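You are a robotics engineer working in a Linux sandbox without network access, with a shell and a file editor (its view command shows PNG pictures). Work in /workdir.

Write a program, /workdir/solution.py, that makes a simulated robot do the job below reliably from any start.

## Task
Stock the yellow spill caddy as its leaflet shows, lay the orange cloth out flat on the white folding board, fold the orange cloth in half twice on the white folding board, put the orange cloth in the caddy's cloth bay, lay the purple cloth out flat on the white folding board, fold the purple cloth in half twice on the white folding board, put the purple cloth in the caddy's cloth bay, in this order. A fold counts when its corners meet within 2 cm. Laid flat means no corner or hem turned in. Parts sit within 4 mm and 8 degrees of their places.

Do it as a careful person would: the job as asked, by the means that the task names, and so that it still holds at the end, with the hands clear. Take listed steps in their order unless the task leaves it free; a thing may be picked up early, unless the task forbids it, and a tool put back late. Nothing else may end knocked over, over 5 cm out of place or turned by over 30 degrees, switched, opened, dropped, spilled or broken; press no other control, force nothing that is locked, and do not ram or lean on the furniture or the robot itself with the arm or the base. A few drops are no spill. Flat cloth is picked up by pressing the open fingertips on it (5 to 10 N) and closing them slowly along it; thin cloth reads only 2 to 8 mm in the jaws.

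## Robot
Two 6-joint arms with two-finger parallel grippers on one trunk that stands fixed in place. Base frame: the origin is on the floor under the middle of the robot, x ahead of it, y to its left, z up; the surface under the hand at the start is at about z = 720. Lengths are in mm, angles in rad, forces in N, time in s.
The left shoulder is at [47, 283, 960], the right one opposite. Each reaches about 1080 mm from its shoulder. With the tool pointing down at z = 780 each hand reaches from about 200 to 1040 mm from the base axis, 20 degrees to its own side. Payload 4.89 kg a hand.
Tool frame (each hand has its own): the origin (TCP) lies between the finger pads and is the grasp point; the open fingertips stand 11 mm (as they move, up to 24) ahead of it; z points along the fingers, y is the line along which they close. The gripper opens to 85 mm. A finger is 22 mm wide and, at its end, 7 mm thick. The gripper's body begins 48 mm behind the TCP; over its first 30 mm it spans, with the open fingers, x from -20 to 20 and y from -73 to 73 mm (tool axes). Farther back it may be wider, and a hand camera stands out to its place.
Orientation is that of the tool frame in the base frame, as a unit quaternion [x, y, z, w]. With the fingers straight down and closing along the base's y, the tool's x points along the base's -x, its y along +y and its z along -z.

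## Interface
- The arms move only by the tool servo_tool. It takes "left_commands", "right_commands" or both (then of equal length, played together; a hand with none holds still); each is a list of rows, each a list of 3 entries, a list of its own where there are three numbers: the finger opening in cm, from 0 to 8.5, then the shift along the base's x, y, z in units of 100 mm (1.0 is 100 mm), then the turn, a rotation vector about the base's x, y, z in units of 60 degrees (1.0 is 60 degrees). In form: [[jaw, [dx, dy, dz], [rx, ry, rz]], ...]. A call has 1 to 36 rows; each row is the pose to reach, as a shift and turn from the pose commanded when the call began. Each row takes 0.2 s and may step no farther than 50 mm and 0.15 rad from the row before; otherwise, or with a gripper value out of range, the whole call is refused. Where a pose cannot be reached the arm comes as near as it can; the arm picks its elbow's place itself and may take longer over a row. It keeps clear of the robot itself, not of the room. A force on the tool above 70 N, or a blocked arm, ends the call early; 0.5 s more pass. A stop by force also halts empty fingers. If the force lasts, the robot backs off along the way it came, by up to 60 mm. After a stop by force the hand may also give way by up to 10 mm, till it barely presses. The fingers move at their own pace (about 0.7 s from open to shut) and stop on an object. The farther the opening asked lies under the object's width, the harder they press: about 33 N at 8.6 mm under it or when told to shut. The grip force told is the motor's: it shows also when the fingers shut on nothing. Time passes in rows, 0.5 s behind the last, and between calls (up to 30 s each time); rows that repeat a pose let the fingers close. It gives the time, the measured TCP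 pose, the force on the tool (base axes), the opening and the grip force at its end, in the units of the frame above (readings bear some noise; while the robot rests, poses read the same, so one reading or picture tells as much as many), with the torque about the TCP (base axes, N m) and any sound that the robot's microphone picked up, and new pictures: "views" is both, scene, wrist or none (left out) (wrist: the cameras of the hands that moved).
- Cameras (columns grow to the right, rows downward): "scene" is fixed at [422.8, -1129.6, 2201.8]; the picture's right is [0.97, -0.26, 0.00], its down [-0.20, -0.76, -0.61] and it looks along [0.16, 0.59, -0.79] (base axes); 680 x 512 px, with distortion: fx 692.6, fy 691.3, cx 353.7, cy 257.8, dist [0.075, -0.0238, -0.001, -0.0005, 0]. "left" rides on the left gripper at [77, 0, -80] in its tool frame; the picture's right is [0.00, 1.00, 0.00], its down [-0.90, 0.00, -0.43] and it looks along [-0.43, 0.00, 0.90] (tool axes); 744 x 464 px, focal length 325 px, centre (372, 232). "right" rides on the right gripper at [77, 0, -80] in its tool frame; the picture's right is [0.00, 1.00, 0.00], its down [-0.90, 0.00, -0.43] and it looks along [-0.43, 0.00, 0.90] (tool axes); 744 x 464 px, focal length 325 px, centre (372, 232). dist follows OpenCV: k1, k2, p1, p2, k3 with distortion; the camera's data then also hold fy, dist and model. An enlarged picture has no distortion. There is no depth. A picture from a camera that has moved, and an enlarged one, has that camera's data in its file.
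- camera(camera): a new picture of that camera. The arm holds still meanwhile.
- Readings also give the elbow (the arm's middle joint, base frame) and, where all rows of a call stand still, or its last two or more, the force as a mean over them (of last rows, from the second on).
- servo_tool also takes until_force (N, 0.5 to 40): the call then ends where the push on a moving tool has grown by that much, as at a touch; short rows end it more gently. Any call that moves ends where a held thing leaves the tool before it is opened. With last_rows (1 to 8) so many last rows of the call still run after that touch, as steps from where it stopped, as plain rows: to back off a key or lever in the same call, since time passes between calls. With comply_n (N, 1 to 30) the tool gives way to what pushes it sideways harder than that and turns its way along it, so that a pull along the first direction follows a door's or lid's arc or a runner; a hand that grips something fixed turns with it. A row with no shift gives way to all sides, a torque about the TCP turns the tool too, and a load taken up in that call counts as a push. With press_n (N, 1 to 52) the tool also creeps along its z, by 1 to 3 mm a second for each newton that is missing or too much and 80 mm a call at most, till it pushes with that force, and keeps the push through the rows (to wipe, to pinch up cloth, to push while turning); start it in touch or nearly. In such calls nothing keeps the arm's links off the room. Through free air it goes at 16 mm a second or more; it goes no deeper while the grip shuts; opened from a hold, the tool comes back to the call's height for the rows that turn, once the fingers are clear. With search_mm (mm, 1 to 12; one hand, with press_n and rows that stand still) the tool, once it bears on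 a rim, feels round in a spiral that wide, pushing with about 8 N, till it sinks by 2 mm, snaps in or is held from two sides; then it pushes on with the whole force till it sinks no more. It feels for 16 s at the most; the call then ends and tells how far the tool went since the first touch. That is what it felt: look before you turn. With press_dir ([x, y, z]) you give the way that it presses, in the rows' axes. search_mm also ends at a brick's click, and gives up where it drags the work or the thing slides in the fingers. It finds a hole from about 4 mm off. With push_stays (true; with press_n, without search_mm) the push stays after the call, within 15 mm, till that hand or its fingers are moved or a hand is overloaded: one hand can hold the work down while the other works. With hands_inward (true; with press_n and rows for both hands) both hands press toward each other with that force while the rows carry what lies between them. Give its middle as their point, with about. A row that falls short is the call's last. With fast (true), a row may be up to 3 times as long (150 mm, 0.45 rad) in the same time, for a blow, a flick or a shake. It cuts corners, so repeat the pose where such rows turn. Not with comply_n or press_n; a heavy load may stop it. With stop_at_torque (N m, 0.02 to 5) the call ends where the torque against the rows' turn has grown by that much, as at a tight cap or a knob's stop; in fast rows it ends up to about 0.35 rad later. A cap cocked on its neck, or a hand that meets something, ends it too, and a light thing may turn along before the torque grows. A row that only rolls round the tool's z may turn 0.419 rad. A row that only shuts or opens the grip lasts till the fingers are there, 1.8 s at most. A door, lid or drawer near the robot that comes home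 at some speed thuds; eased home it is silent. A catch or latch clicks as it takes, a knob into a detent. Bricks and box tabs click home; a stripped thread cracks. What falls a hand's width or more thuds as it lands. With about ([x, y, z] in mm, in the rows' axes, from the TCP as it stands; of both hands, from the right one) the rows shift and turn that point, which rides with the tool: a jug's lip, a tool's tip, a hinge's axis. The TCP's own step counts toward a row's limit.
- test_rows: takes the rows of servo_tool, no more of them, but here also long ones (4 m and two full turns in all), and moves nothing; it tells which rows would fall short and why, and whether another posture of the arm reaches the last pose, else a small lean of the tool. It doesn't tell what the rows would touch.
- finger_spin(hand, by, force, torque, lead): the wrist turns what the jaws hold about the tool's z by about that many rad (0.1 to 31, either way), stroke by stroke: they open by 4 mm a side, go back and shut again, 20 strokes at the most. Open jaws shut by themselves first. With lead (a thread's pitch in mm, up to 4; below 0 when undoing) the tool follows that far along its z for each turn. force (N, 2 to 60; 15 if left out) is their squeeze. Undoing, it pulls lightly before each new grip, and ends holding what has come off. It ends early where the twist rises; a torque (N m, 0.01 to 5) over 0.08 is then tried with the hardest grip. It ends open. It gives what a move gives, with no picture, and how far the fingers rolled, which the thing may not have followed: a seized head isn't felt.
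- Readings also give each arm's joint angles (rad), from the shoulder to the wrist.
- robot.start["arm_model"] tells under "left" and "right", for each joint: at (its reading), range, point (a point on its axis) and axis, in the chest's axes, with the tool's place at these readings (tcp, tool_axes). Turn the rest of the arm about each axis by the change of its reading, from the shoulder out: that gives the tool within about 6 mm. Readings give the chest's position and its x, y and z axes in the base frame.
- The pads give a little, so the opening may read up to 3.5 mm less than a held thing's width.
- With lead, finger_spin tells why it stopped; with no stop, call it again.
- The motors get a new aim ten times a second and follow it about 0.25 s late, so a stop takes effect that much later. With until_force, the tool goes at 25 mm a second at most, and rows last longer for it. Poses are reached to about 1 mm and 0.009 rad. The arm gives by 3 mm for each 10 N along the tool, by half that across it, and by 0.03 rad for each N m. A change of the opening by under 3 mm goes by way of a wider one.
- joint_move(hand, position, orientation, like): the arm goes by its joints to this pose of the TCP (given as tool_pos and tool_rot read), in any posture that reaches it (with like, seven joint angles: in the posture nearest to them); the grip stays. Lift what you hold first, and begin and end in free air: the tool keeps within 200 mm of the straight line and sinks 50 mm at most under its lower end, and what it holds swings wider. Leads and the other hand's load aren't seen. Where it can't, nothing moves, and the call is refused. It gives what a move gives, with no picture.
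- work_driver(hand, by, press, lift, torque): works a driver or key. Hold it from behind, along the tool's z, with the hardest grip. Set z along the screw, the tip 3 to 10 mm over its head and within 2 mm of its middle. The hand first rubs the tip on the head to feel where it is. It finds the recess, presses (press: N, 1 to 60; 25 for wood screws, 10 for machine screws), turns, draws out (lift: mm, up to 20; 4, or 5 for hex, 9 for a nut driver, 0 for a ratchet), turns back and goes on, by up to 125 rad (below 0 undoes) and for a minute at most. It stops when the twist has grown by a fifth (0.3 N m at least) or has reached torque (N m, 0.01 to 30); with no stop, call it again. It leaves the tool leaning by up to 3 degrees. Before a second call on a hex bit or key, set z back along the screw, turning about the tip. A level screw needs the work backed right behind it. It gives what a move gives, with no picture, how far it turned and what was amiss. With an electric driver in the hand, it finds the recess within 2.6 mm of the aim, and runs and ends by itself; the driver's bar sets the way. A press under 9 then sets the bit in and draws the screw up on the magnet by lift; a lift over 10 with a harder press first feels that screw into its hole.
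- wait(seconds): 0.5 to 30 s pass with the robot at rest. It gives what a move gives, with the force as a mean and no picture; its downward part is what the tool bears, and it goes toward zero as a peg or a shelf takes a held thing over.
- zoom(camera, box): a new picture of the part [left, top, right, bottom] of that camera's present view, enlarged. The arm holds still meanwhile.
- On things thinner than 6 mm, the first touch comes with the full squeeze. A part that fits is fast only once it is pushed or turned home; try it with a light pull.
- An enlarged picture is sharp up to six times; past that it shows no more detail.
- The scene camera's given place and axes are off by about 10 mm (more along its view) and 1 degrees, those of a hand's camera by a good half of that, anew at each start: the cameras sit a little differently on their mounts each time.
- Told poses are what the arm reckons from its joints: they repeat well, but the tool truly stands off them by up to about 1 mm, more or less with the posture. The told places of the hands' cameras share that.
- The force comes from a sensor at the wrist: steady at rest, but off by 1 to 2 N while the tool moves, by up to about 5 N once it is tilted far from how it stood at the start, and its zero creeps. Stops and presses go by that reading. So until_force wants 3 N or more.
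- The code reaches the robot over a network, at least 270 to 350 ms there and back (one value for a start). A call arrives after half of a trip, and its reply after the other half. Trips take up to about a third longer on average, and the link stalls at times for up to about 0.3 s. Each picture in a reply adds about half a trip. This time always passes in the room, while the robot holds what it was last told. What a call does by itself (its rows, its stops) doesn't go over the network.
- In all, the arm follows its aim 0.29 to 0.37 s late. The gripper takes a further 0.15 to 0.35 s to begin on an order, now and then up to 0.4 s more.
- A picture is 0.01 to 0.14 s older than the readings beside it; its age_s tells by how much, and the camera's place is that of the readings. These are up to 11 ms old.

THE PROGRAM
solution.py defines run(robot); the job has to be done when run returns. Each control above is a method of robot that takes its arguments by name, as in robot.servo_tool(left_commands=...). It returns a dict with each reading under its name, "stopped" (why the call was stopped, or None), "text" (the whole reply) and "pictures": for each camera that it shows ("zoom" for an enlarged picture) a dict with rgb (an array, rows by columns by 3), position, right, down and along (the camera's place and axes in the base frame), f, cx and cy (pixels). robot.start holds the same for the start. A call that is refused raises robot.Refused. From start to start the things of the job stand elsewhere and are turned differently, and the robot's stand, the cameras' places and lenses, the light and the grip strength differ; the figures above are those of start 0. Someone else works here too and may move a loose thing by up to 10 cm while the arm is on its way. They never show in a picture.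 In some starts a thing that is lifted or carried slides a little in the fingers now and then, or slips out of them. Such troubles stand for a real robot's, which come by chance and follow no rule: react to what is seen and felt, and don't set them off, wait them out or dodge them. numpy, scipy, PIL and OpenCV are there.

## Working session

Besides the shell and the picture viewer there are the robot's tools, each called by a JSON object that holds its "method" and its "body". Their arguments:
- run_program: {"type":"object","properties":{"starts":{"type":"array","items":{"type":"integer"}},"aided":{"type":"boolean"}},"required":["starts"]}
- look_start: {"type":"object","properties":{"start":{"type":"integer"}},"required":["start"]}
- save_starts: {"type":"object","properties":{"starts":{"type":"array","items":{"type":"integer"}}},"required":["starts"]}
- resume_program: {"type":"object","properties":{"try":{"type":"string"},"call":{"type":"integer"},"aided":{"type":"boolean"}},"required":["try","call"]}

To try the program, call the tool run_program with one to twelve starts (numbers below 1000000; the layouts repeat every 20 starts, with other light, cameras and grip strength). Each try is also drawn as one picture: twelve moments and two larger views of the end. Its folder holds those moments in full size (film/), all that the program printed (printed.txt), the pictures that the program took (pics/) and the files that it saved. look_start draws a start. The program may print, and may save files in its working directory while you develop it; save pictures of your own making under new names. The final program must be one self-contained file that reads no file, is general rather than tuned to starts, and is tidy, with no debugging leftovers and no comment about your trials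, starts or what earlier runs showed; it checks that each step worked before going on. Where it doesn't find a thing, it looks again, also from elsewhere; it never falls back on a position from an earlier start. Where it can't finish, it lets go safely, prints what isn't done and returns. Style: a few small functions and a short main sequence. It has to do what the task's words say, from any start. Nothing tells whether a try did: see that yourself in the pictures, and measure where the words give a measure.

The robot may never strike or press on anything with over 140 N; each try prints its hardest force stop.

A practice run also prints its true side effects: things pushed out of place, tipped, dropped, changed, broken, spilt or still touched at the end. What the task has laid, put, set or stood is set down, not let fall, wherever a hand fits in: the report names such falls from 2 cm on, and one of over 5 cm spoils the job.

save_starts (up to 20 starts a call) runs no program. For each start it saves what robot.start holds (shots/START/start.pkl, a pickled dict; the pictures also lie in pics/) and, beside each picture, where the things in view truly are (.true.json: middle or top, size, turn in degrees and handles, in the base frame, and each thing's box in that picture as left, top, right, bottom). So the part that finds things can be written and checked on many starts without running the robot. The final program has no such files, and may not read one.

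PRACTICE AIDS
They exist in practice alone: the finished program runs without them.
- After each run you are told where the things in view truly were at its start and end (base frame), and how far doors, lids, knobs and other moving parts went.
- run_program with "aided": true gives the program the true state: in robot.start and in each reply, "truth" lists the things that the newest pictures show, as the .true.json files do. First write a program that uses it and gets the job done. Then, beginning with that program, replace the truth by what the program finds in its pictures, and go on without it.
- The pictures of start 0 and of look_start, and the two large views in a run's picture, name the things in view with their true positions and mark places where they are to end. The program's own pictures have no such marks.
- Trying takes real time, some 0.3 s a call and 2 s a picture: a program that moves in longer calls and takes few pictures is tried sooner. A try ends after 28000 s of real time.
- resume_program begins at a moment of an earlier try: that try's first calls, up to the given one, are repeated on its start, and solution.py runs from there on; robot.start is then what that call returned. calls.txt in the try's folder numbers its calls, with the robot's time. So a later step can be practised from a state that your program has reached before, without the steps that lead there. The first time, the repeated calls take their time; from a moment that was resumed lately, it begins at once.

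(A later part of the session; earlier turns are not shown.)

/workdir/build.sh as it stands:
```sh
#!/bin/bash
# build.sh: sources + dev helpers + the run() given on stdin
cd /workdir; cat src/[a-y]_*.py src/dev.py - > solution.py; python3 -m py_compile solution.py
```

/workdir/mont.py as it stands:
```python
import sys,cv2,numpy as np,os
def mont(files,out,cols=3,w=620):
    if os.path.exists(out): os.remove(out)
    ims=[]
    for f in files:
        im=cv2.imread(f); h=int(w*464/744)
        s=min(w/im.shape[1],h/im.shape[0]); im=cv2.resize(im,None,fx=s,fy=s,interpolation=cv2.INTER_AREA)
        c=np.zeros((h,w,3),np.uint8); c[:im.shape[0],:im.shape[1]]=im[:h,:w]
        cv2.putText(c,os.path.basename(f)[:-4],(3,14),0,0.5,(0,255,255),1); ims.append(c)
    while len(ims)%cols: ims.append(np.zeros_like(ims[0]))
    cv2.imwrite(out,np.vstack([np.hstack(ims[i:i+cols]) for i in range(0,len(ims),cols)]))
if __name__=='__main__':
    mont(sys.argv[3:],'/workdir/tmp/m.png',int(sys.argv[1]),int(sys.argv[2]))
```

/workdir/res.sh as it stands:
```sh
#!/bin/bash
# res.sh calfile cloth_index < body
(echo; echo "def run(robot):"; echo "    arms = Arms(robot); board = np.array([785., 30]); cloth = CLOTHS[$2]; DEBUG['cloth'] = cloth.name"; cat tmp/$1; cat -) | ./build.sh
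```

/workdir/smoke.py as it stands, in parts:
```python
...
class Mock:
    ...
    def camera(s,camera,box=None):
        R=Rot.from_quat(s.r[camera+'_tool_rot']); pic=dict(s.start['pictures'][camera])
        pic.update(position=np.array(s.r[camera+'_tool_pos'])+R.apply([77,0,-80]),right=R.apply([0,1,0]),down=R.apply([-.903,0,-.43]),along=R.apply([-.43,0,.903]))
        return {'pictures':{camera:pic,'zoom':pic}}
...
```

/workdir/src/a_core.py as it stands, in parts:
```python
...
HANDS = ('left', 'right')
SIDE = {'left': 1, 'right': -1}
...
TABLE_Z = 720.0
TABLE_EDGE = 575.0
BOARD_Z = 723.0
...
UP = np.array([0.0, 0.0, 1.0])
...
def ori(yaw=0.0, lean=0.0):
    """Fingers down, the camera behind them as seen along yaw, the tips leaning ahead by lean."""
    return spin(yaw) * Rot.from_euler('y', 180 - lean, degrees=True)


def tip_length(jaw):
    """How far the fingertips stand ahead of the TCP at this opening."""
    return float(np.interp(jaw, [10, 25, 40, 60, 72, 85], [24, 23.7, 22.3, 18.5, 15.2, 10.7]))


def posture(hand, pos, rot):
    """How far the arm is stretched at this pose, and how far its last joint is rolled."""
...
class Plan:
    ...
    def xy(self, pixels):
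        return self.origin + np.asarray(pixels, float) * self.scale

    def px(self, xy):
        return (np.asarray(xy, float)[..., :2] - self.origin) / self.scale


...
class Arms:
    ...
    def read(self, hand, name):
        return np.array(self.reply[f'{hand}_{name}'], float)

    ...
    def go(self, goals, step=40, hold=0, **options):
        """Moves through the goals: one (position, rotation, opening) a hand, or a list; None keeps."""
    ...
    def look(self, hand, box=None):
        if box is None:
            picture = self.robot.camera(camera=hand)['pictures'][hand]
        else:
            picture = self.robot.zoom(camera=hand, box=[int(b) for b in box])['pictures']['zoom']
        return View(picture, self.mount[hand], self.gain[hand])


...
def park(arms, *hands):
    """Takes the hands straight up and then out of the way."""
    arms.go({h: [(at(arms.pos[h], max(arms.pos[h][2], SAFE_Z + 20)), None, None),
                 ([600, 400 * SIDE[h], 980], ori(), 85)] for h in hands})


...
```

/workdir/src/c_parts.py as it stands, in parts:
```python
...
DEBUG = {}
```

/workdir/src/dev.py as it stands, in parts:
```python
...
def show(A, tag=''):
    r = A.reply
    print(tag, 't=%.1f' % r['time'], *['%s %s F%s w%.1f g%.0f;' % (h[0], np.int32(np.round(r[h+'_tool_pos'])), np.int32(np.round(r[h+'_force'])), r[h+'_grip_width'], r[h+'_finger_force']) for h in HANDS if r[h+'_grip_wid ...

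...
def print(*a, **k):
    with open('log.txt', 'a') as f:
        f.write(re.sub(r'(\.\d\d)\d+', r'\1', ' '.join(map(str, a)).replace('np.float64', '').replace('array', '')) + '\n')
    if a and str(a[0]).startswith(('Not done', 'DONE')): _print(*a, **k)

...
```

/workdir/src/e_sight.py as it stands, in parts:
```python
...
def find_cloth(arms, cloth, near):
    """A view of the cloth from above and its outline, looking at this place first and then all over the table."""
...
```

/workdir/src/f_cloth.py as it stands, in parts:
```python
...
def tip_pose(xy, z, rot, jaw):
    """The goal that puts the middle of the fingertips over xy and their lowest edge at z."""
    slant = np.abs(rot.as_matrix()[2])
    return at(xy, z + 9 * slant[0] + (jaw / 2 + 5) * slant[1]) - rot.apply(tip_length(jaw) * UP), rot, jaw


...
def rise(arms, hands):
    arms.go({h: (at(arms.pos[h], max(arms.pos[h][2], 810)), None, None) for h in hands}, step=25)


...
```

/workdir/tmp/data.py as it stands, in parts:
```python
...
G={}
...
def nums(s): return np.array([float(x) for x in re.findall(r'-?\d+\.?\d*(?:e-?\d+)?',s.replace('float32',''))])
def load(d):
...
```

```bash
cd /workdir && d=runs/057_start44/pics; python3 mont.py 3 520 $d/091_left.png $d/092_right.png $d/098_left.png $d/100_left.png $d/103_left.png $d/105_left.png $d/106_right.png $d/108_left.png $d/116_zoom.png
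```

```text
(no output)
```

View /workdir/tmp/m.png

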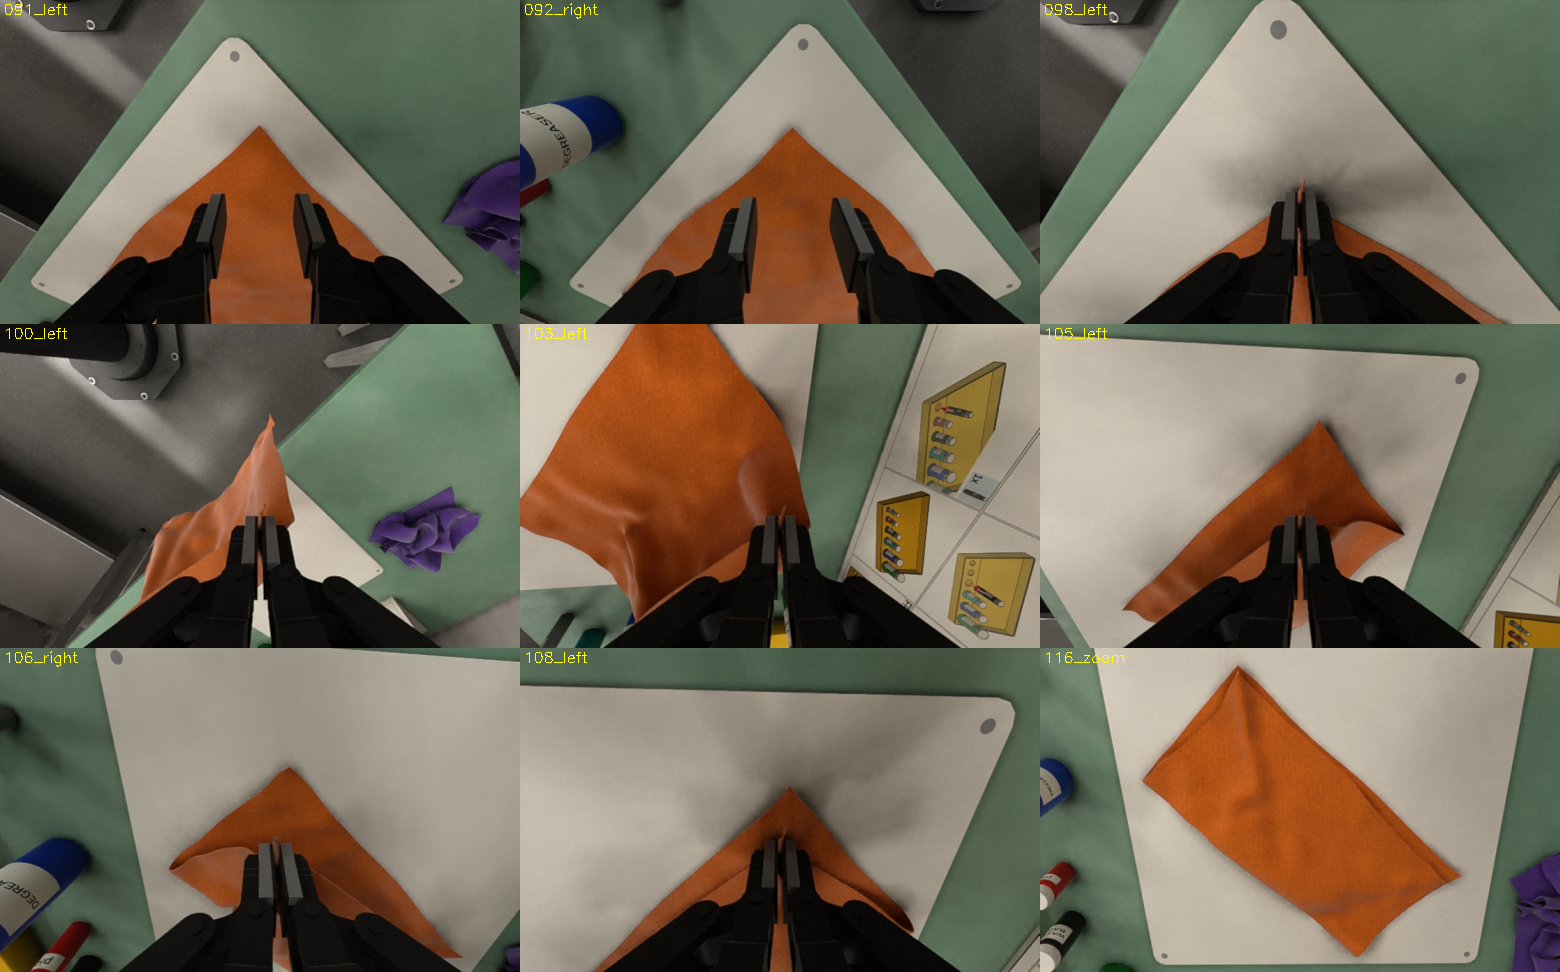

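```bash
cd /workdir && python3 - <<'E'
import json,glob
for s in range(20):
    t=json.load(open(f'shots/{s}/pics/000_scene.true.json'))['things']
    d={x['name']:x for x in t}
    print(s,d['white folding board']['top'],d['white folding board']['yaw'],d['orange cloth']['own_corners'][1],d['purple cloth']['own_corners'][1],d['spill caddy']['centre'],d['spill caddy']['yaw'])
E
cat tmp/cal0.txt; grep -n "CAL" runs/057_start3[3-9]/log.txt | cut -c1-60; tail -5 runs/044_start0/calls.txt; sed -n 100,106p runs/044_start0/calls.txt; ls -la --time-style=full-iso runs | grep -E "05[1-5]_start0"
```

```text
0 [785.0, 30.0, 723.0] -90.0 [621.0, 398.0, 721.0] [866.0, 414.0, 721.0] [798.0, -406.0, 735.0] -102.0
1 [785.0, 30.0, 723.0] -90.0 [621.0, 398.0, 721.0] [866.0, 414.0, 721.0] [842.0, -416.0, 735.0] -93.0
2 [785.0, 30.0, 723.0] -90.0 [621.0, 398.0, 721.0] [866.0, 414.0, 721.0] [829.0, -390.0, 735.0] -83.0
3 [785.0, 30.0, 723.0] -90.0 [621.0, 398.0, 721.0] [866.0, 414.0, 721.0] [847.0, -418.0, 735.0] -78.0
4 [785.0, 30.0, 723.0] -90.0 [621.0, 398.0, 721.0] [866.0, 414.0, 721.0] [891.0, -396.0, 735.0] -88.0
5 [785.0, 30.0, 723.0] -90.0 [621.0, 398.0, 721.0] [866.0, 414.0, 721.0] [812.0, -410.0, 735.0] -91.0
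6 [785.0, 30.0, 723.0] -90.0 [621.0, 398.0, 721.0] [866.0, 414.0, 721.0] [855.0, -402.0, 735.0] -98.0
7 [785.0, 30.0, 723.0] -90.0 [621.0, 398.0, 721.0] [866.0, 414.0, 721.0] [845.0, -418.0, 735.0] -113.0
8 [785.0, 30.0, 723.0] -90.0 [621.0, 398.0, 721.0] [866.0, 414.0, 721.0] [853.0, -386.0, 735.0] -93.0
9 [785.0, 30.0, 723.0] -90.0 [621.0, 398.0, 721.0] [866.0, 414.0, 721.0] [809.0, -415.0, 735.0] -98.0
10 [785.0, 30.0, 723.0] -90.0 [621.0, 398.0, 721.0] [866.0, 414.0, 721.0] [861.0, -396.0, 735.0] -87.0
11 [785.0, 30.0, 723.0] -90.0 [621.0, 398.0, 721.0] [866.0, 414.0, 721.0] [808.0, -377.0, 735.0] -94.0
12 [785.0, 30.0, 723.0] -90.0 [621.0, 398.0, 721.0] [866.0, 414.0, 721.0] [830.0, -419.0, 735.0] -97.0
13 [785.0, 30.0, 723.0] -90.0 [621.0, 398.0, 721.0] [866.0, 414.0, 721.0] [792.0, -415.0, 735.0] -92.0
14 [785.0, 30.0, 723.0] -90.0 [621.0, 398.0, 721.0] [866.0, 414.0, 721.0] [785.0, -417.0, 735.0] -97.0
15 [785.0, 30.0, 723.0] -90.0 [621.0, 398.0, 721.0] [866.0, 414.0, 721.0] [848.0, -409.0, 735.0] -75.0
16 [785.0, 30.0, 723.0] -90.0 [621.0, 398.0, 721.0] [866.0, 414.0, 721.0] [772.0, -411.0, 735.0] -93.0
17 [785.0, 30.0, 723.0] -90.0 [621.0, 398.0, 721.0] [866.0, 414.0, 721.0] [845.0, -399.0, 735.0] -94.0
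18 [785.0, 30.0, 723.0] -90.0 [621.0, 398.0, 721.0] [866.0, 414.0, 721.0] [836.0, -396.0, 735.0] -97.0
19 [785.0, 30.0, 723.0] -90.0 [621.0, 398.0, 721.0] [866.0, 414.0, 721.0] [814.0, -406.0, 735.0] -83.0
    arms.mount['left'] = np.array([2.044, -3.601, -7.301, 0.178, -0.415, -0.419]); arms.gain['left'] = np.array([1.103, 1.229, 1.408])
    arms.mount['right'] = np.array([-1.105, 2.612, 16.958, -0.052, 0.579, -0.033]); arms.gain['right'] = np.array([1.321, 1.383, 1.505])
runs/057_start33/log.txt:3:CAL [785.6  29. ] {'left': ([-2. 
runs/057_start34/log.txt:3:CAL [784.6  30.6] {'left': ([ 0.8
runs/057_start35/log.txt:3:CAL [784.   29.9] {'left': ([ 2. 
runs/057_start36/log.txt:3:CAL [784.9  30.6] {'left': ([ 5.6
runs/057_start37/log.txt:3:CAL [784.8  30. ] {'left': ([-0. 
runs/057_start38/log.txt:3:CAL [785.3  28.7] {'left': ([ 4.1
runs/057_start39/log.txt:3:CAL [785.8  29.8] {'left': ([-4.9
100 189.9 s camera
101 195.8 s servo_tool
102 201.0 s servo_tool
103 201.3 s camera
104 202.0 s zoom
100 189.9 s camera
101 195.8 s servo_tool
102 201.0 s servo_tool
103 201.3 s camera
104 202.0 s zoom
drwxr-xr-x   4 agent agent 4096 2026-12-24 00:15:43.985255773 +0000 051_start0
drwxr-xr-x   4 agent agent 4096 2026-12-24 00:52:22.937157021 +0000 052_start0
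drwxr-xr-x   4 agent agent 4096 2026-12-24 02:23:26.748911647 +0000 054_start0
drwxr-xr-x   4 agent agent 4096 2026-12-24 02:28:20.496898455 +0000 055_start0
```

```bash
cd /workdir && grep -E "true|seen|moved" runs/055_start0/log.txt | head -5 | cut -c1-170; python3 - <<'E'
import sys; sys.path.insert(0,'tmp')
from data import *
import cv2
for s in (33,36,40,44):
    D=load(f'/workdir/runs/057_start{s}')
    L=open(f'/workdir/runs/057_start{s}/log.txt').read().split('\n'); v=nums([l for l in L if l.startswith('CAL')][0])
    fs=sorted(glob.glob(f'/workdir/runs/057_start{s}/pics/*left.png'))
    for f in fs[1:3]:
        p=json.load(open(f[:-4]+'.json')); p['rgb']=cv2.imread(f)[...,::-1].copy()
        V=G['View'](p,v[2:8],v[14:17])
        P=G['Plan'](V,[575,30],160,720,0.5)
        g=P.rgb[...,1]-P.rgb[...,0]
        out=[]
        for y in (-80,30,140):
            r=int(P.px([0,y])[1]); pr=g[r-10:r+10].mean(axis=0); d=np.gradient(cv2.GaussianBlur(pr[None],(0,0),1.5)[0]); i=np.argmax(d); out.append(P.xy([i,0])[0])
        print(s,f[-12:],v[:2],out)
E
```

```text
      true [[928, 171, 732], [653, 161, 726], [658, -116, 729], [930, -106, 724]] open 0.99 top 734.0 d [275 394 277 277 385 272]
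      true [[912, 178, 726], [651, 142, 737], [658, -104, 743], [917, -105, 724]] open 0.86 top 748.0 d [264 380 283 246 363 260]
   moved t=224.1 l [ 529  196 1022] F[ 0 -1  0] w1.9 g30; r [ 531  -12 1022] F[0 0 0] w2.4 g33; 
      true [[514, 233, 774], [505, 212, 1010], [508, -34, 1016], [530, -39, 778]] open 0.2 top 1016.0 d [237 360 272 246 343 239]
   moved t=232.7 l [912  45 858] F[0 0 0] w1.9 g30; r [ 774 -111  858] F[0 0 0] w2.4 g33; 
33 004_left.png [785.6  29. ] [np.float64(581.5), np.float64(581.5), np.float64(581.5)]
33 006_left.png [785.6  29. ] [np.float64(581.0), np.float64(581.0), np.float64(581.5)]
36 004_left.png [784.9  30.6] [np.float64(580.5), np.float64(580.5), np.float64(580.5)]
36 006_left.png [784.9  30.6] [np.float64(580.5), np.float64(581.0), np.float64(581.0)]
40 004_left.png [784.5  29.4] [np.float64(580.0), np.float64(580.0), np.float64(580.0)]
40 006_left.png [784.5  29.4] [np.float64(579.5), np.float64(580.0), np.float64(580.5)]
44 004_left.png [783.6  29.9] [np.float64(580.0), np.float64(580.0), np.float64(580.0)]
44 006_left.png [783.6  29.9] [np.float64(580.0), np.float64(580.0), np.float64(580.0)]
```

```bash
cd /workdir && cp -r src old/src_pinchfold && sed -i 's/^TABLE_EDGE = 575.0/TABLE_EDGE = 580.0/' src/a_core.py && python3 - <<'E'
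import sys; sys.path.insert(0,'tmp')
from data import *
globals().update(G)
def biting(side,facing,pitch): return Rot.from_euler('yz',[pitch-90,facing],degrees=True)*ori(-90*side)
for x,ps in ((578,(0,20,45)),(805,(90,105,115,125,135))):
  for p in ps:
    print(x,p,[np.round(posture(h,np.array([x,y,728])-biting(s,0,p).apply(24*UP),biting(s,0,p))).tolist() for h,y,s in (('left',170,1),('right',-60,-1),('left',110,1),('right',0,-1))])
E
./res.sh cal0.txt 0 <<'E'
    def biting(hand, facing, pitch): return Rot.from_euler('yz', [pitch - 90, facing], degrees=True) * ori(-90 * SIDE[hand])
    def tip(h, x, y, z, pitch, jaw): 
        rot = biting(h, 0, pitch); return np.array([x, y, z]) - rot.apply(24 * UP), rot, jaw
    def both():
        for h in HANDS: arms.look(h)
        robot.camera(camera='scene')
    try:
        Y = {'left': 125, 'right': -75}
        arms.go({h: [tip_pose([720, Y[h]], z, ori(0), 40) for z in (860, 760, 728)] for h in HANDS})
        arms.go({h: (None, None, None) for h in HANDS}, hold=2, press_n=3); show(arms, 'press')
        arms.go({h: (arms.pos[h] + [-102, 38, 0], None, None) for h in HANDS}, step=12, hold=1, press_n=3); show(arms, 'slid')
        rise(arms, HANDS); both()
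        t = np.array(DEBUG['true']['own_corners']); near = t[np.argsort(t[:, 0])[:2]]; far = t[np.argsort(t[:, 0])[2:]]
        Y = {'left': near[:, 1].max() - 20, 'right': near[:, 1].min() + 20}
        arms.go({h: [tip(h, 560, Y[h], 830, 60, 55), tip(h, 510, Y[h], 760, 25, 55), tip(h, 520, Y[h], 714, 20, 55), tip(h, 575, Y[h], 714, 20, 55)] for h in HANDS}, hold=1)
        show(arms, 'around'); both()
        arms.go({h: [tip(h, 576, Y[h], 724, 20, 30), tip(h, 576, Y[h], 724, 20, 0)] for h in HANDS}, hold=3)
        show(arms, 'bitten'); both()
        arms.go({h: [tip(h, 590, Y[h], 760, 35, 0), tip(h, 680, Y[h], 828, 75, 0)] for h in HANDS}, step=20, hold=1)
        show(arms, 'top'); both()
        arms.go({h: [tip(h, 760, Y[h], 775, 105, 0)] for h in HANDS}, step=20, hold=1)
        show(arms, 'before'); both()
        t = np.array(DEBUG['true']['own_corners']); far = t[np.argsort(t[:, 2])[:2]]
        F = {'left': far[np.argmax(far[:, 1])], 'right': far[np.argmin(far[:, 1])]}; dy = far[:, 1].mean() - (Y['left'] + Y['right']) / 2
        arms.go({h: [tip(h, F[h][0] - 24, Y[h] + dy, 734, 115, 0)] for h in HANDS}, step=12, hold=1)
        show(arms, 'landed'); both()
        arms.go({h: [tip(h, F[h][0] - 24, Y[h] + dy, 739, 115, 20)] for h in HANDS}, hold=3)
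        show(arms, 'opened'); both()
        arms.go({h: [tip(h, F[h][0] + 10, Y[h] + dy, 745, 110, 20), tip(h, F[h][0] + 10, Y[h] + dy, 800, 95, 20)] for h in HANDS}, step=12, hold=1)
        show(arms, 'left'); both()
        park(arms, *HANDS)
        find_cloth(arms, cloth, board)
    except (Failed, robot.Refused) as e:
        print('FAILED', e, arms.reply['text'])
E
```

```text
(no output)
```

```bash
cd /workdir && cat > tmp/g.py <<'E'
import sys,builtins; sys.path.insert(0,'/workdir/tmp')
from data import *
globals().update({k:v for k,v in G.items() if k not in ('print','__name__','__builtins__')})
np.set_printoptions(precision=1,suppress=True,linewidth=200)
E
python3 - <<'E'
import sys; sys.path.insert(0,'tmp')
from g import *
def biting(side,facing,pitch): return Rot.from_euler('yz',[pitch-90,facing],degrees=True)*ori(-90*side)
for x,ps in ((578,(0,20,45)),(805,(90,105,115,125,135))):
  for p in ps:
    print(x,p,[np.round(posture(h,np.array([x,y,728])-biting(s,0,p).apply(24*UP),biting(s,0,p))).tolist() for h,y,s in (('left',170,1),('right',-60,-1),('left',110,1),('right',0,-1))])
E
```

```text
578 0 [[467.0, -90.0], [534.0, 90.0], [502.0, -90.0], [576.0, 90.0]]
578 20 [[384.0, -82.0], [452.0, 76.0], [419.0, -79.0], [493.0, 73.0]]
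578 45 [[338.0, -77.0], [408.0, 67.0], [375.0, -71.0], [451.0, 62.0]]
805 90 [[675.0, -81.0], [717.0, 74.0], [697.0, -77.0], [745.0, 70.0]]
805 105 [[746.0, -82.0], [785.0, 75.0], [765.0, -78.0], [811.0, 72.0]]
805 115 [[794.0, -83.0], [831.0, 77.0], [812.0, -80.0], [855.0, 74.0]]
805 125 [[841.0, -84.0], [876.0, 79.0], [859.0, -81.0], [900.0, 76.0]]
805 135 [[886.0, -85.0], [920.0, 80.0], [903.0, -83.0], [943.0, 78.0]]
```

{"method": "resume_program", "body": {"try": "044_start0", "call": 104, "aided": true}}

```text
start 0: the program ran to its end; ended at 261 s after 41 calls; force stops 0; side effects: none; picture: runs/058_start0/film.png
truly, at the start (base frame, mm): spill caddy middle [798.0, -406.0, 735.0], turned -102.0 degrees; granule shaker middle [936.0, -196.0, 772.0], turned -97.0 degrees; degreaser bottle middle [741.0, -199.0, 767.0], turned -84.0 degrees; glove tube middle [620.0, -204.0, 762.0], turned -105.0 degrees; waste bag tube middle [879.0, -211.0, 762.0], turned -90.0 degrees; test strip tube middle [834.0, -180.0, 755.0], turned -93.0 degrees; bag tie tube middle [692.0, -209.0, 757.0], turned -108.0 degrees; orange cloth middle [704.0, 321.0, 736.0], its own corners [[745.0, 402.0, 721.0], [621.0, 398.0, 721.0], [648.0, 230.0, 724.0], [787.0, 245.0, 747.0]], 34% lying open; white folding board top [785.0, 30.0, 723.0], turned -90.0 degrees; caddy's cloth bay top [805.0, -376.0, 724.0], turned -102.0 degrees; purple cloth middle [919.0, 318.0, 733.0], its own corners [[958.0, 425.0, 732.0], [866.0, 414.0, 721.0], [864.0, 229.0, 721.0], [1009.0, 255.0, 721.0]], 34% lying open
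truly, at the end (base frame, mm): spill caddy middle [798.0, -406.0, 735.0], turned -102.0 degrees; granule shaker middle [936.0, -196.0, 772.0], turned -97.0 degrees; degreaser bottle middle [741.0, -199.0, 767.0], turned -84.0 degrees; glove tube middle [620.0, -204.0, 762.0], turned -105.0 degrees; waste bag tube middle [879.0, -211.0, 762.0], turned -90.0 degrees; test strip tube middle [834.0, -180.0, 755.0], turned -93.0 degrees; bag tie tube middle [692.0, -209.0, 757.0], turned -108.0 degrees; orange cloth middle [746.0, 10.0, 729.0], its own corners [[812.0, 192.0, 726.0], [591.0, 36.0, 726.0], [812.0, -104.0, 758.0], [874.0, -83.0, 724.0]], 66% lying open; white folding board top [785.0, 30.0, 723.0], turned -90.0 degrees; caddy's cloth bay top [805.0, -376.0, 724.0], turned -102.0 degrees; purple cloth middle [919.0, 318.0, 733.0], its own corners [[958.0, 425.0, 732.0], [866.0, 414.0, 721.0], [864.0, 229.0, 721.0], [1009.0, 255.0, 721.0]], 34% lying open
```

```bash
cd /workdir && cut -c1-220 runs/058_start0/log.txt; ls runs/058_start0/pics | grep png | tr '\n' ' '; d=runs/058_start0/pics; python3 mont.py 3 480 $(ls $d/*left.png | head -9)
```

```text
press t=207.4 l [721 125 747] F[0 0 0] w40.0 g0; r [720 -75 748] F[0 0 1] w40.5 g0; 
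slid t=210.7 l [618 163 746] F[ 1 -1  3] w40.0 g0; r [618 -38 747] F[ 2 -1  4] w40.8 g0; 
      true [[827, 208, 730], [569, 198, 696], [560, -77, 708], [828, -70, 724]] open 0.95 top 732.0 d [260 391 278 275 374 269]
around t=219.8 l [552 178 722] F[-1  0  2] w54.8 g0; r [553 -57 722] F[-2 -1  1] w55.6 g0; 
bitten t=224.2 l [553 178 732] F[-1  0  2] w0.0 g27; r [553 -57 733] F[-2 -2  2] w1.9 g31; 
      true [[827, 208, 730], [570, 196, 696], [562, -70, 729], [828, -70, 724]] open 0.93 top 734.0 d [260 384 278 268 372 266]
top t=229.1 l [674 178 851] F[0 0 0] w0.0 g27; r [674 -57 851] F[0 0 0] w1.9 g31; 
      true [[820, 209, 728], [561, 132, 708], [676, -69, 841], [838, -69, 725]] open 0.74 top 841.0 d [271 333 279 267 343 199]
before t=233.1 l [766 177 799] F[ 0  0 -1] w0.0 g26; r [767 -57 798] F[0 0 0] w1.6 g30; 
      true [[817, 209, 728], [570, 102, 721], [764, -68, 789], [843, -69, 725]] open 0.68 top 789.0 d [269 289 279 267 322 102]
landed t=239.7 l [556 134 756] F[ 1  0 -2] w0.0 g26; r [ 807 -111  756] F[0 0 1] w1.6 g30; 
      true [[811, 192, 726], [594, 40, 726], [803, -122, 747], [874, -82, 724]] open 0.66 top 749.0 d [265 315 281 265 305  85]
opened t=243.1 l [556 134 760] F[ 1  0 -1] w20.0 g0; r [ 807 -110  760] F[0 0 0] w19.7 g0; 
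      true [[812, 192, 726], [591, 36, 726], [796, -116, 756], [874, -83, 724]] open 0.66 top 756.0 d [271 310 282 257 307  91]
left t=248.1 l [583 134 824] F[ 0  0 -1] w20.0 g0; r [ 855 -101  824] F[0 0 0] w19.7 g0; 
      true [[812, 192, 726], [591, 36, 726], [812, -104, 758], [874, -83, 724]] open 0.66 top 758.0 d [271 298 282 264 307  74]
131_zoom.png 137_left.png 138_right.png 139_scene.png 141_left.png 142_right.png 143_scene.png 145_left.png 146_right.png 147_scene.png 149_left.png 150_right.png 151_scene.png 153_left.png 154_right.png 155_scene.png 157_left.png 158_right.png 159_scene.png 161_left.png 162_right.png 163_scene.png 165_left.png 166_right.png 167_scene.png 170_left.png 172_left.png 173_zoom.png 
```

View /workdir/tmp/m.png

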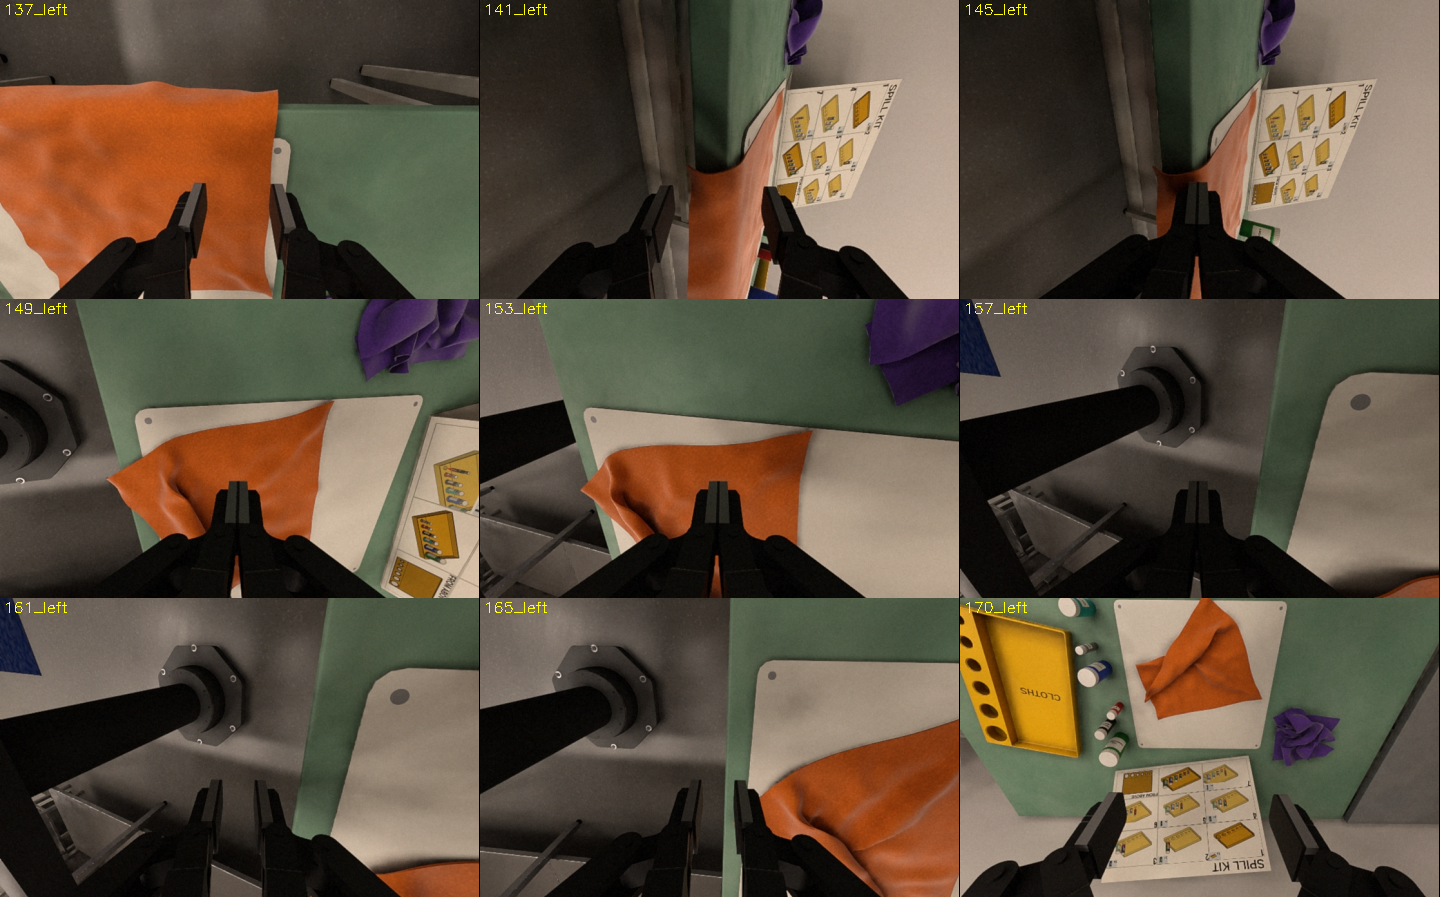

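```bash
cd /workdir; d=runs/058_start0/pics; python3 - <<'E'
import cv2,numpy as np,glob
fs=sorted(glob.glob('/workdir/runs/058_start0/pics/*right.png'))[1:7]
ims=[cv2.resize(cv2.imread(f)[130:400,220:524],None,fx=1.6,fy=1.6) for f in fs]
cv2.imwrite('/workdir/tmp/m.png',np.vstack([np.hstack(ims[:3]),np.hstack(ims[3:])]))
E
```

```text
(no output)
```

View /workdir/tmp/m.png

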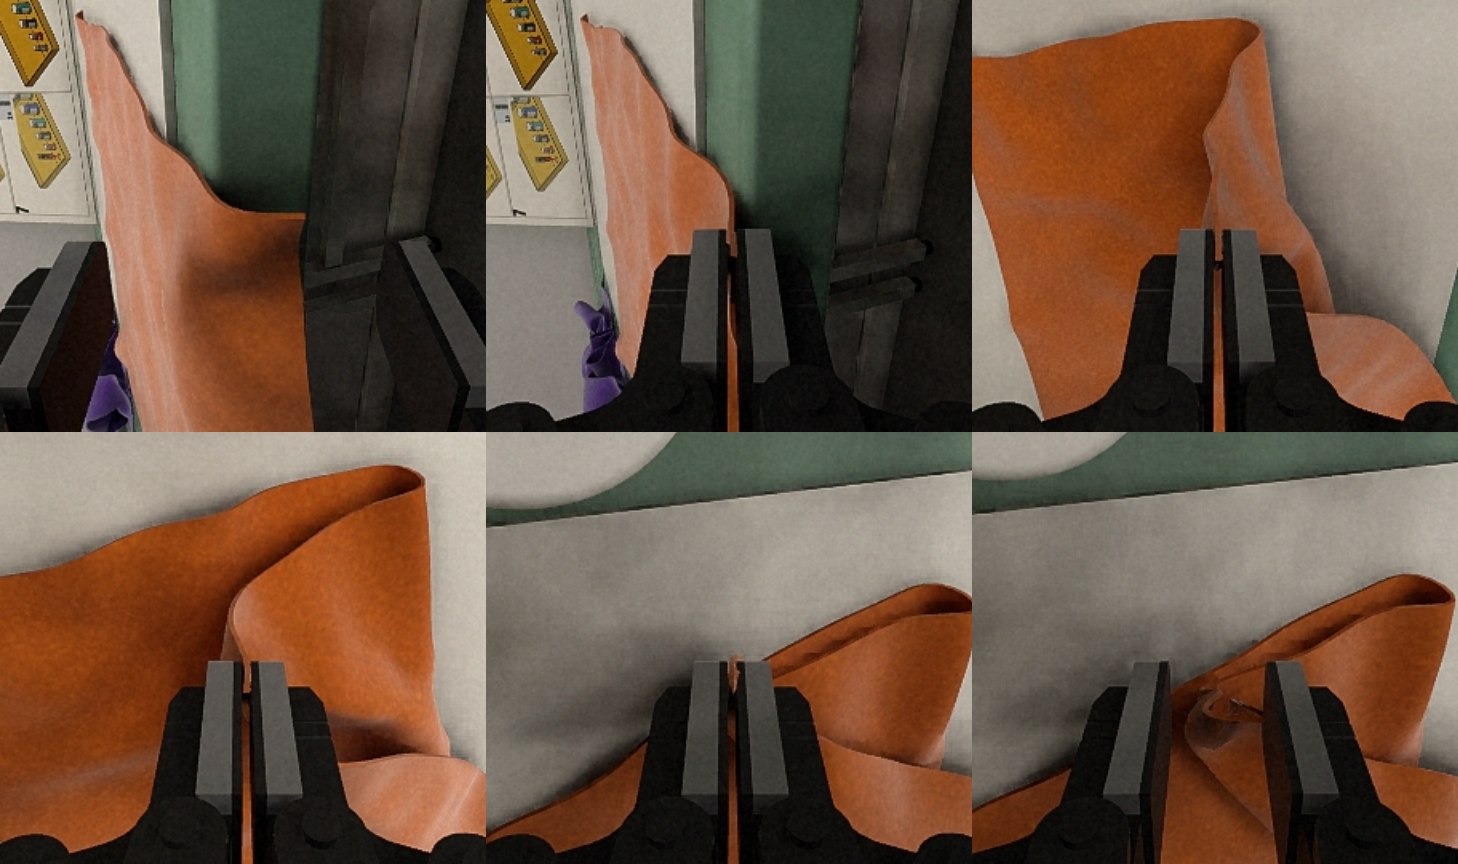

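```bash
cd /workdir && cat > tmp/bite1.txt <<'E'
    def biting(hand, facing, pitch): return Rot.from_euler('yz', [pitch - 90, facing], degrees=True) * ori(-90 * SIDE[hand])
    def tip(h, x, y, z, pitch, jaw): 
        rot = biting(h, 0, pitch); return np.array([x, y, z]) - rot.apply([0, SIDE[h] * 0, tip_length(jaw)]) + jaw / 2 * np.array([np.sin(np.radians(pitch)), 0, np.cos(np.radians(pitch))]), rot, jaw
    def both():
        for h in HANDS: arms.look(h)
    def corners(): return np.array(DEBUG['true']['own_corners'])
    try:
        Y = {'left': 120, 'right': -75}
        arms.go({h: [tip_pose([720, Y[h]], z, ori(0), 40) for z in (860, 760, 727)] for h in HANDS})
        arms.go({h: (None, None, None) for h in HANDS}, hold=2, press_n=3); show(arms, 'press')
        arms.go({'left': (arms.pos['left'] + [-95, 22, 0], None, None), 'right': (arms.pos['right'] + [-99, 22, 0], None, None)}, step=12, hold=1, press_n=3); show(arms, 'slid')
        rise(arms, HANDS); both()
        t = corners(); Y = {'left': t[1, 1] - 20, 'right': t[2, 1] + 20}
        arms.go({h: [tip(h, 560, Y[h], 800, 60, 50), tip(h, 520, Y[h], 740, 20, 50), tip(h, 535, Y[h], 690, 5, 50), tip(h, 577, Y[h], 690, 5, 50)] for h in HANDS}, hold=1)
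        show(arms, 'under'); both()
        arms.go({h: [tip(h, x, Y[h], z, 5, 50) for x, z in ((576, 703), (571, 713), (571, 719), (578, 722))] for h in HANDS}, step=5, hold=1)
        show(arms, 'scooped'); both()
        arms.go({h: [tip(h, 578, Y[h], 722, 5, j) for j in (42, 34, 26, 18, 10, 0)] for h in HANDS}, hold=3)
        show(arms, 'bitten'); both()
        arms.go({h: [tip(h, 584, Y[h], 750, 25, 0), tip(h, 620, Y[h], 795, 55, 0), tip(h, 695, Y[h], 828, 80, 0)] for h in HANDS}, step=20, hold=1)
        show(arms, 'top'); both()
        arms.go({h: [tip(h, 775, Y[h], 765, 100, 0)] for h in HANDS}, step=20, hold=1)
        show(arms, 'before'); both()
        t = corners(); F = {'left': t[0], 'right': t[3]}; dy = (t[0, 1] + t[3, 1] - t[1, 1] - t[2, 1]) / 2
        arms.go({h: [tip(h, F[h][0] - 22, Y[h] + dy, 736, 105, 0)] for h in HANDS}, step=12, hold=1)
        show(arms, 'landed'); both()
        arms.go({h: [(None, None, 24)] for h in HANDS}, hold=3)
        show(arms, 'opened'); both()
        arms.go({h: [(arms.pos[h] + [30, 0, -2], biting(h, 0, 98), None), (arms.pos[h] + [36, 0, 50], biting(h, 0, 92), None)] for h in HANDS}, step=12, hold=1)
        show(arms, 'left'); both()
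        park(arms, *HANDS)
        find_cloth(arms, cloth, board)
    except (Failed, robot.Refused) as e:
        print('FAILED', e, arms.reply['text'])
E
./res.sh cal0.txt 0 < tmp/bite1.txt
cat > tmp/crop.py <<'E'
import cv2,numpy as np,glob,sys,os
run,pat,a,b,cols=sys.argv[1],sys.argv[2],int(sys.argv[3]),int(sys.argv[4]),int(sys.argv[5])
box=[int(v) for v in sys.argv[6:10]] or [220,130,524,400]; sc=float(sys.argv[10]) if len(sys.argv)>10 else 1.0
fs=sorted([f for p in pat.split(',') for f in sorted(glob.glob(f'/workdir/runs/{run}/pics/*{p}.png'),key=lambda f:int(os.path.basename(f).split('_')[0]))[a:b]],key=lambda f:0)
ims=[cv2.resize(cv2.imread(f)[box[1]:box[3],box[0]:box[2]],None,fx=sc,fy=sc,interpolation=cv2.INTER_AREA) for f in fs]
for im,f in zip(ims,fs): cv2.putText(im,os.path.basename(f)[:5],(2,12),0,0.4,(0,255,255),1)
ims+=[np.zeros_like(ims[0])]*(-len(ims)%cols)
cv2.imwrite('/workdir/tmp/m.png',np.vstack([np.hstack(ims[i:i+cols]) for i in range(0,len(ims),cols)]))
E
```

```text
(no output)
```

{"method": "resume_program", "body": {"try": "044_start0", "call": 104, "aided": true}}

```text
start 0: the program ran to its end; ended at 219 s after 7 calls; force stops 0; side effects: none; picture: runs/059_start0/film.png
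truly, at the start (base frame, mm): spill caddy middle [798.0, -406.0, 735.0], turned -102.0 degrees; granule shaker middle [936.0, -196.0, 772.0], turned -97.0 degrees; degreaser bottle middle [741.0, -199.0, 767.0], turned -84.0 degrees; glove tube middle [620.0, -204.0, 762.0], turned -105.0 degrees; waste bag tube middle [879.0, -211.0, 762.0], turned -90.0 degrees; test strip tube middle [834.0, -180.0, 755.0], turned -93.0 degrees; bag tie tube middle [692.0, -209.0, 757.0], turned -108.0 degrees; orange cloth middle [704.0, 321.0, 736.0], its own corners [[745.0, 402.0, 721.0], [621.0, 398.0, 721.0], [648.0, 230.0, 724.0], [787.0, 245.0, 747.0]], 34% lying open; white folding board top [785.0, 30.0, 723.0], turned -90.0 degrees; caddy's cloth bay top [805.0, -376.0, 724.0], turned -102.0 degrees; purple cloth middle [919.0, 318.0, 733.0], its own corners [[958.0, 425.0, 732.0], [866.0, 414.0, 721.0], [864.0, 229.0, 721.0], [1009.0, 255.0, 721.0]], 34% lying open
truly, at the end (base frame, mm): spill caddy middle [798.0, -406.0, 735.0], turned -102.0 degrees; granule shaker middle [936.0, -196.0, 772.0], turned -97.0 degrees; degreaser bottle middle [741.0, -199.0, 767.0], turned -84.0 degrees; glove tube middle [620.0, -204.0, 762.0], turned -105.0 degrees; waste bag tube middle [879.0, -211.0, 762.0], turned -90.0 degrees; test strip tube middle [834.0, -180.0, 755.0], turned -93.0 degrees; bag tie tube middle [692.0, -209.0, 757.0], turned -108.0 degrees; orange cloth middle [693.0, 43.0, 723.0], its own corners [[834.0, 190.0, 729.0], [567.0, 182.0, 704.0], [562.0, -91.0, 713.0], [832.0, -88.0, 724.0]], 95% lying open; white folding board top [785.0, 30.0, 723.0], turned -90.0 degrees; caddy's cloth bay top [805.0, -376.0, 724.0], turned -102.0 degrees; purple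 cloth middle [919.0, 318.0, 733.0], its own corners [[958.0, 425.0, 732.0], [866.0, 414.0, 721.0], [864.0, 229.0, 721.0], [1009.0, 255.0, 721.0]], 34% lying open
```

```bash
cd /workdir; cut -c1-220 runs/059_start0/log.txt; python3 tmp/crop.py 059_start0 left,right 1 9 4 190 110 554 370 0.95
```

```text
press t=207.4 l [721 120 746] F[0 0 2] w40.0 g0; r [720 -76 747] F[0 0 2] w40.5 g0; 
slid t=210.5 l [625 142 747] F[1 0 2] w40.0 g0; r [621 -53 747] F[ 1 -1  2] w40.8 g0; 
      true [[834, 190, 729], [567, 182, 704], [562, -91, 713], [832, -88, 724]] open 0.95 top 732.0 d [268 391 278 273 379 270]
FAILED a pose was out of reach time: 218.6
left_tool_pos: [512.9, 161.9, 748.5]
left_tool_rot: [0.55, 0.55, 0.43, 0.43]
left_force: [-0.4, -0.7, 2.7]
left_torque: [0.08, 0.43, 0.17]
left_grip_width: 50.0
left_finger_force: 0.0
left_joint angles: [0.46, 1.27, 0.0, 2.18, 4.75, 2.02, -1.44]
left_elbow: [421.1, 231.7, 1082.9]
left hand out of reach, approached as far as the arm can: row 22 (row 22: joint 4 at its end (1 is at the shoulder); short by 14.0 mm and 0.07 rad)
right_tool_pos: [514.3, -71.2, 735.2]
right_tool_rot: [0.54, -0.53, 0.45, -0.45]
right_force: [-1.5, -1.7, 2.0]
right_torque: [0.02, 0.25, 0.24]
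right_grip_width: 50.5
right_finger_force: 0.1
right_joint angles: [0.68, 1.31, 0.0, 1.94, 4.61, 2.23, -1.43]
right_elbow: [374.9, -155.9, 1069.0]
left joints allow a turn about the tool's z of: [1.57, -4.36]
right joints allow a turn about the tool's z of: [4.36, -1.57]
chest position: [0.0, 0.1, 960.0]
chest axes: [[1.0, 0.0, 0.0], [0.0, 1.0, 0.0], [0.0, 0.0, 1.0]]Traceback (most recent call last):
  File "/workdir/tmp/crop.py", line 7, in <module>
    ims+=[np.zeros_like(ims[0])]*(-len(ims)%cols)
                        ~~~^^^
IndexError: list index out of range
```

View /workdir/tmp/m.png

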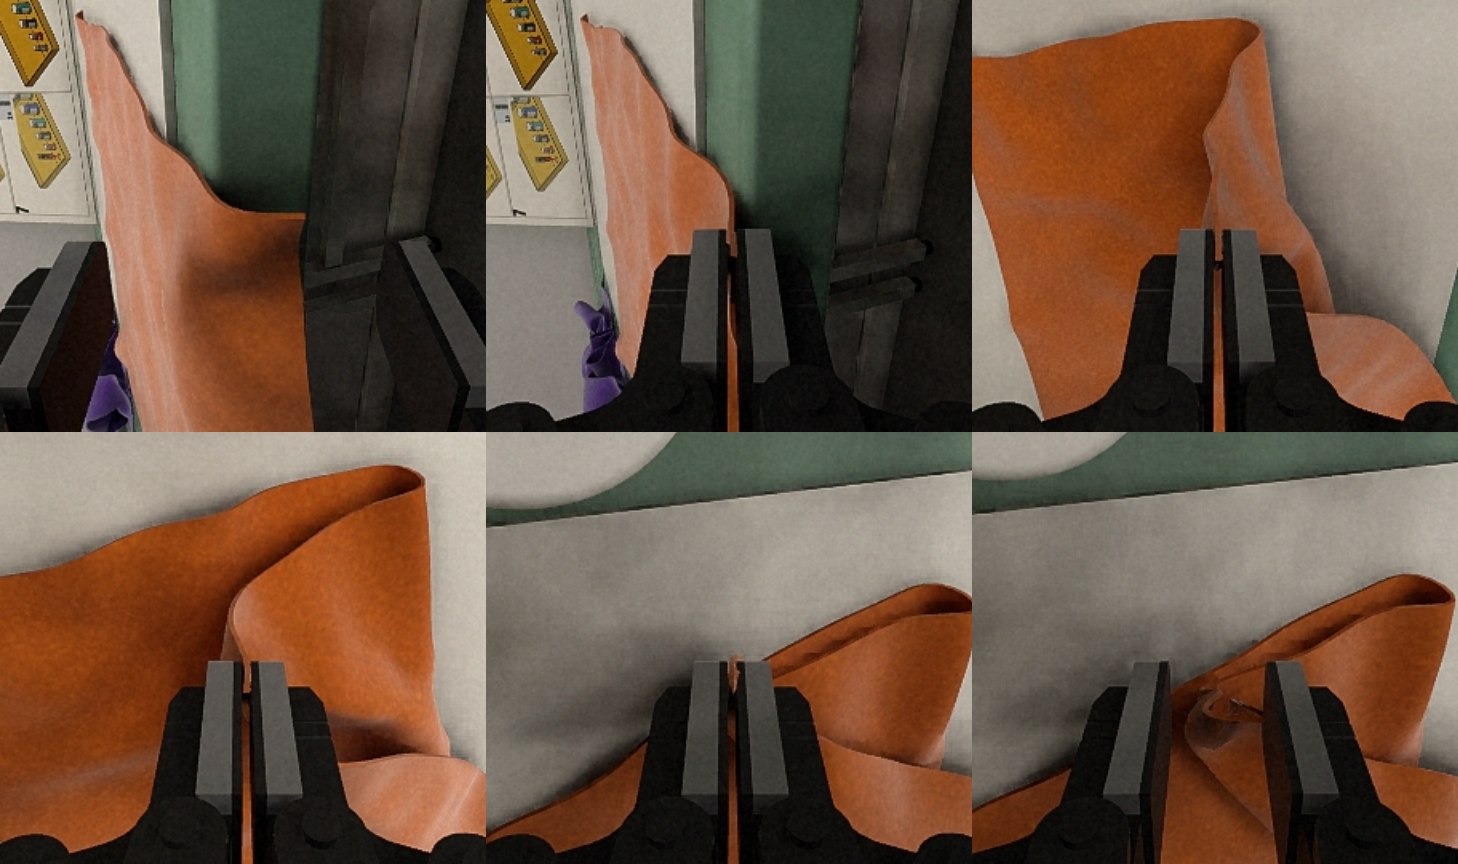

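```bash
cd /workdir && python3 - <<'E'
import pickle,numpy as np
for s in (0,1,5,9,13,17):
    d=pickle.load(open(f'shots/{s}/start.pkl','rb')); print(s,d['chest position'],[ (np.round(j['range'],2).tolist()) for j in d['arm_model']['left']['joints']] if s==0 else '', np.round(d['arm_model']['left']['joints'][1]['point']))
print(pickle.load(open(f'shots/0/start.pkl','rb'))['arm_model']['left'])
E
sed -i 's/, 5, 50)/, 22, 50)/g; s/, 722, 5, j)/, 722, 22, j)/; s/740, 20, 50/740, 28, 50/; s/tip(h, 535, Y\[h\], 690/tip(h, 545, Y[h], 686/; s/tip(h, 577, Y\[h\], 690/tip(h, 577, Y[h], 686/; s/750, 25, 0/750, 35, 0/; s/(576, 703), (571, 713), (571, 719)/(577, 698), (573, 708), (573, 714)/; s/(578, 722)/(578, 719)/; s/578, Y\[h\], 722/578, Y[h], 720/' tmp/bite1.txt; ./res.sh cal0.txt 0 < tmp/bite1.txt
```

```text
Traceback (most recent call last):
  File "<stdin>", line 3, in <module>
KeyError: 'joints'
```

{"method": "resume_program", "body": {"try": "044_start0", "call": 104, "aided": true}}

```text
start 0: the program ran to its end; ended at 256 s after 34 calls; force stops 0; side effects: none; picture: runs/060_start0/film.png
truly, at the start (base frame, mm): spill caddy middle [798.0, -406.0, 735.0], turned -102.0 degrees; granule shaker middle [936.0, -196.0, 772.0], turned -97.0 degrees; degreaser bottle middle [741.0, -199.0, 767.0], turned -84.0 degrees; glove tube middle [620.0, -204.0, 762.0], turned -105.0 degrees; waste bag tube middle [879.0, -211.0, 762.0], turned -90.0 degrees; test strip tube middle [834.0, -180.0, 755.0], turned -93.0 degrees; bag tie tube middle [692.0, -209.0, 757.0], turned -108.0 degrees; orange cloth middle [704.0, 321.0, 736.0], its own corners [[745.0, 402.0, 721.0], [621.0, 398.0, 721.0], [648.0, 230.0, 724.0], [787.0, 245.0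, 747.0]], 34% lying open; white folding board top [785.0, 30.0, 723.0], turned -90.0 degrees; caddy's cloth bay top [805.0, -376.0, 724.0], turned -102.0 degrees; purple cloth middle [919.0, 318.0, 733.0], its own corners [[958.0, 425.0, 732.0], [866.0, 414.0, 721.0], [864.0, 229.0, 721.0], [1009.0, 255.0, 721.0]], 34% lying open
truly, at the end (base frame, mm): spill caddy middle [798.0, -406.0, 735.0], turned -102.0 degrees; granule shaker middle [936.0, -196.0, 772.0], turned -97.0 degrees; degreaser bottle middle [741.0, -199.0, 767.0], turned -84.0 degrees; glove tube middle [620.0, -204.0, 762.0], turned -105.0 degrees; waste bag tube middle [879.0, -211.0, 762.0], turned -90.0 degrees; test strip tube middle [834.0, -180.0, 755.0], turned -93.0 degrees; bag tie tube middle [692.0, -209.0, 757.0], turned -108.0 degrees; orange cloth middle [773.0, 49.0, 726.0], its own corners [[849.0, 192.0, 726.0], [837.0, 188.0, 736.0], [833.0, -85.0, 730.0], [839.0, -85.0, 724.0]], 51% lying open; white folding board top [785.0, 30.0, 723.0], turned -90.0 degrees; caddy's cloth bay top [805.0, -376.0, 724.0], turned -102.0 degrees; purple cloth middle [919.0, 318.0, 733.0], its own corners [[958.0, 425.0, 732.0], [866.0, 414.0, 721.0], [864.0, 229.0, 721.0], [1009.0, 255.0, 721.0]], 34% lying open
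```

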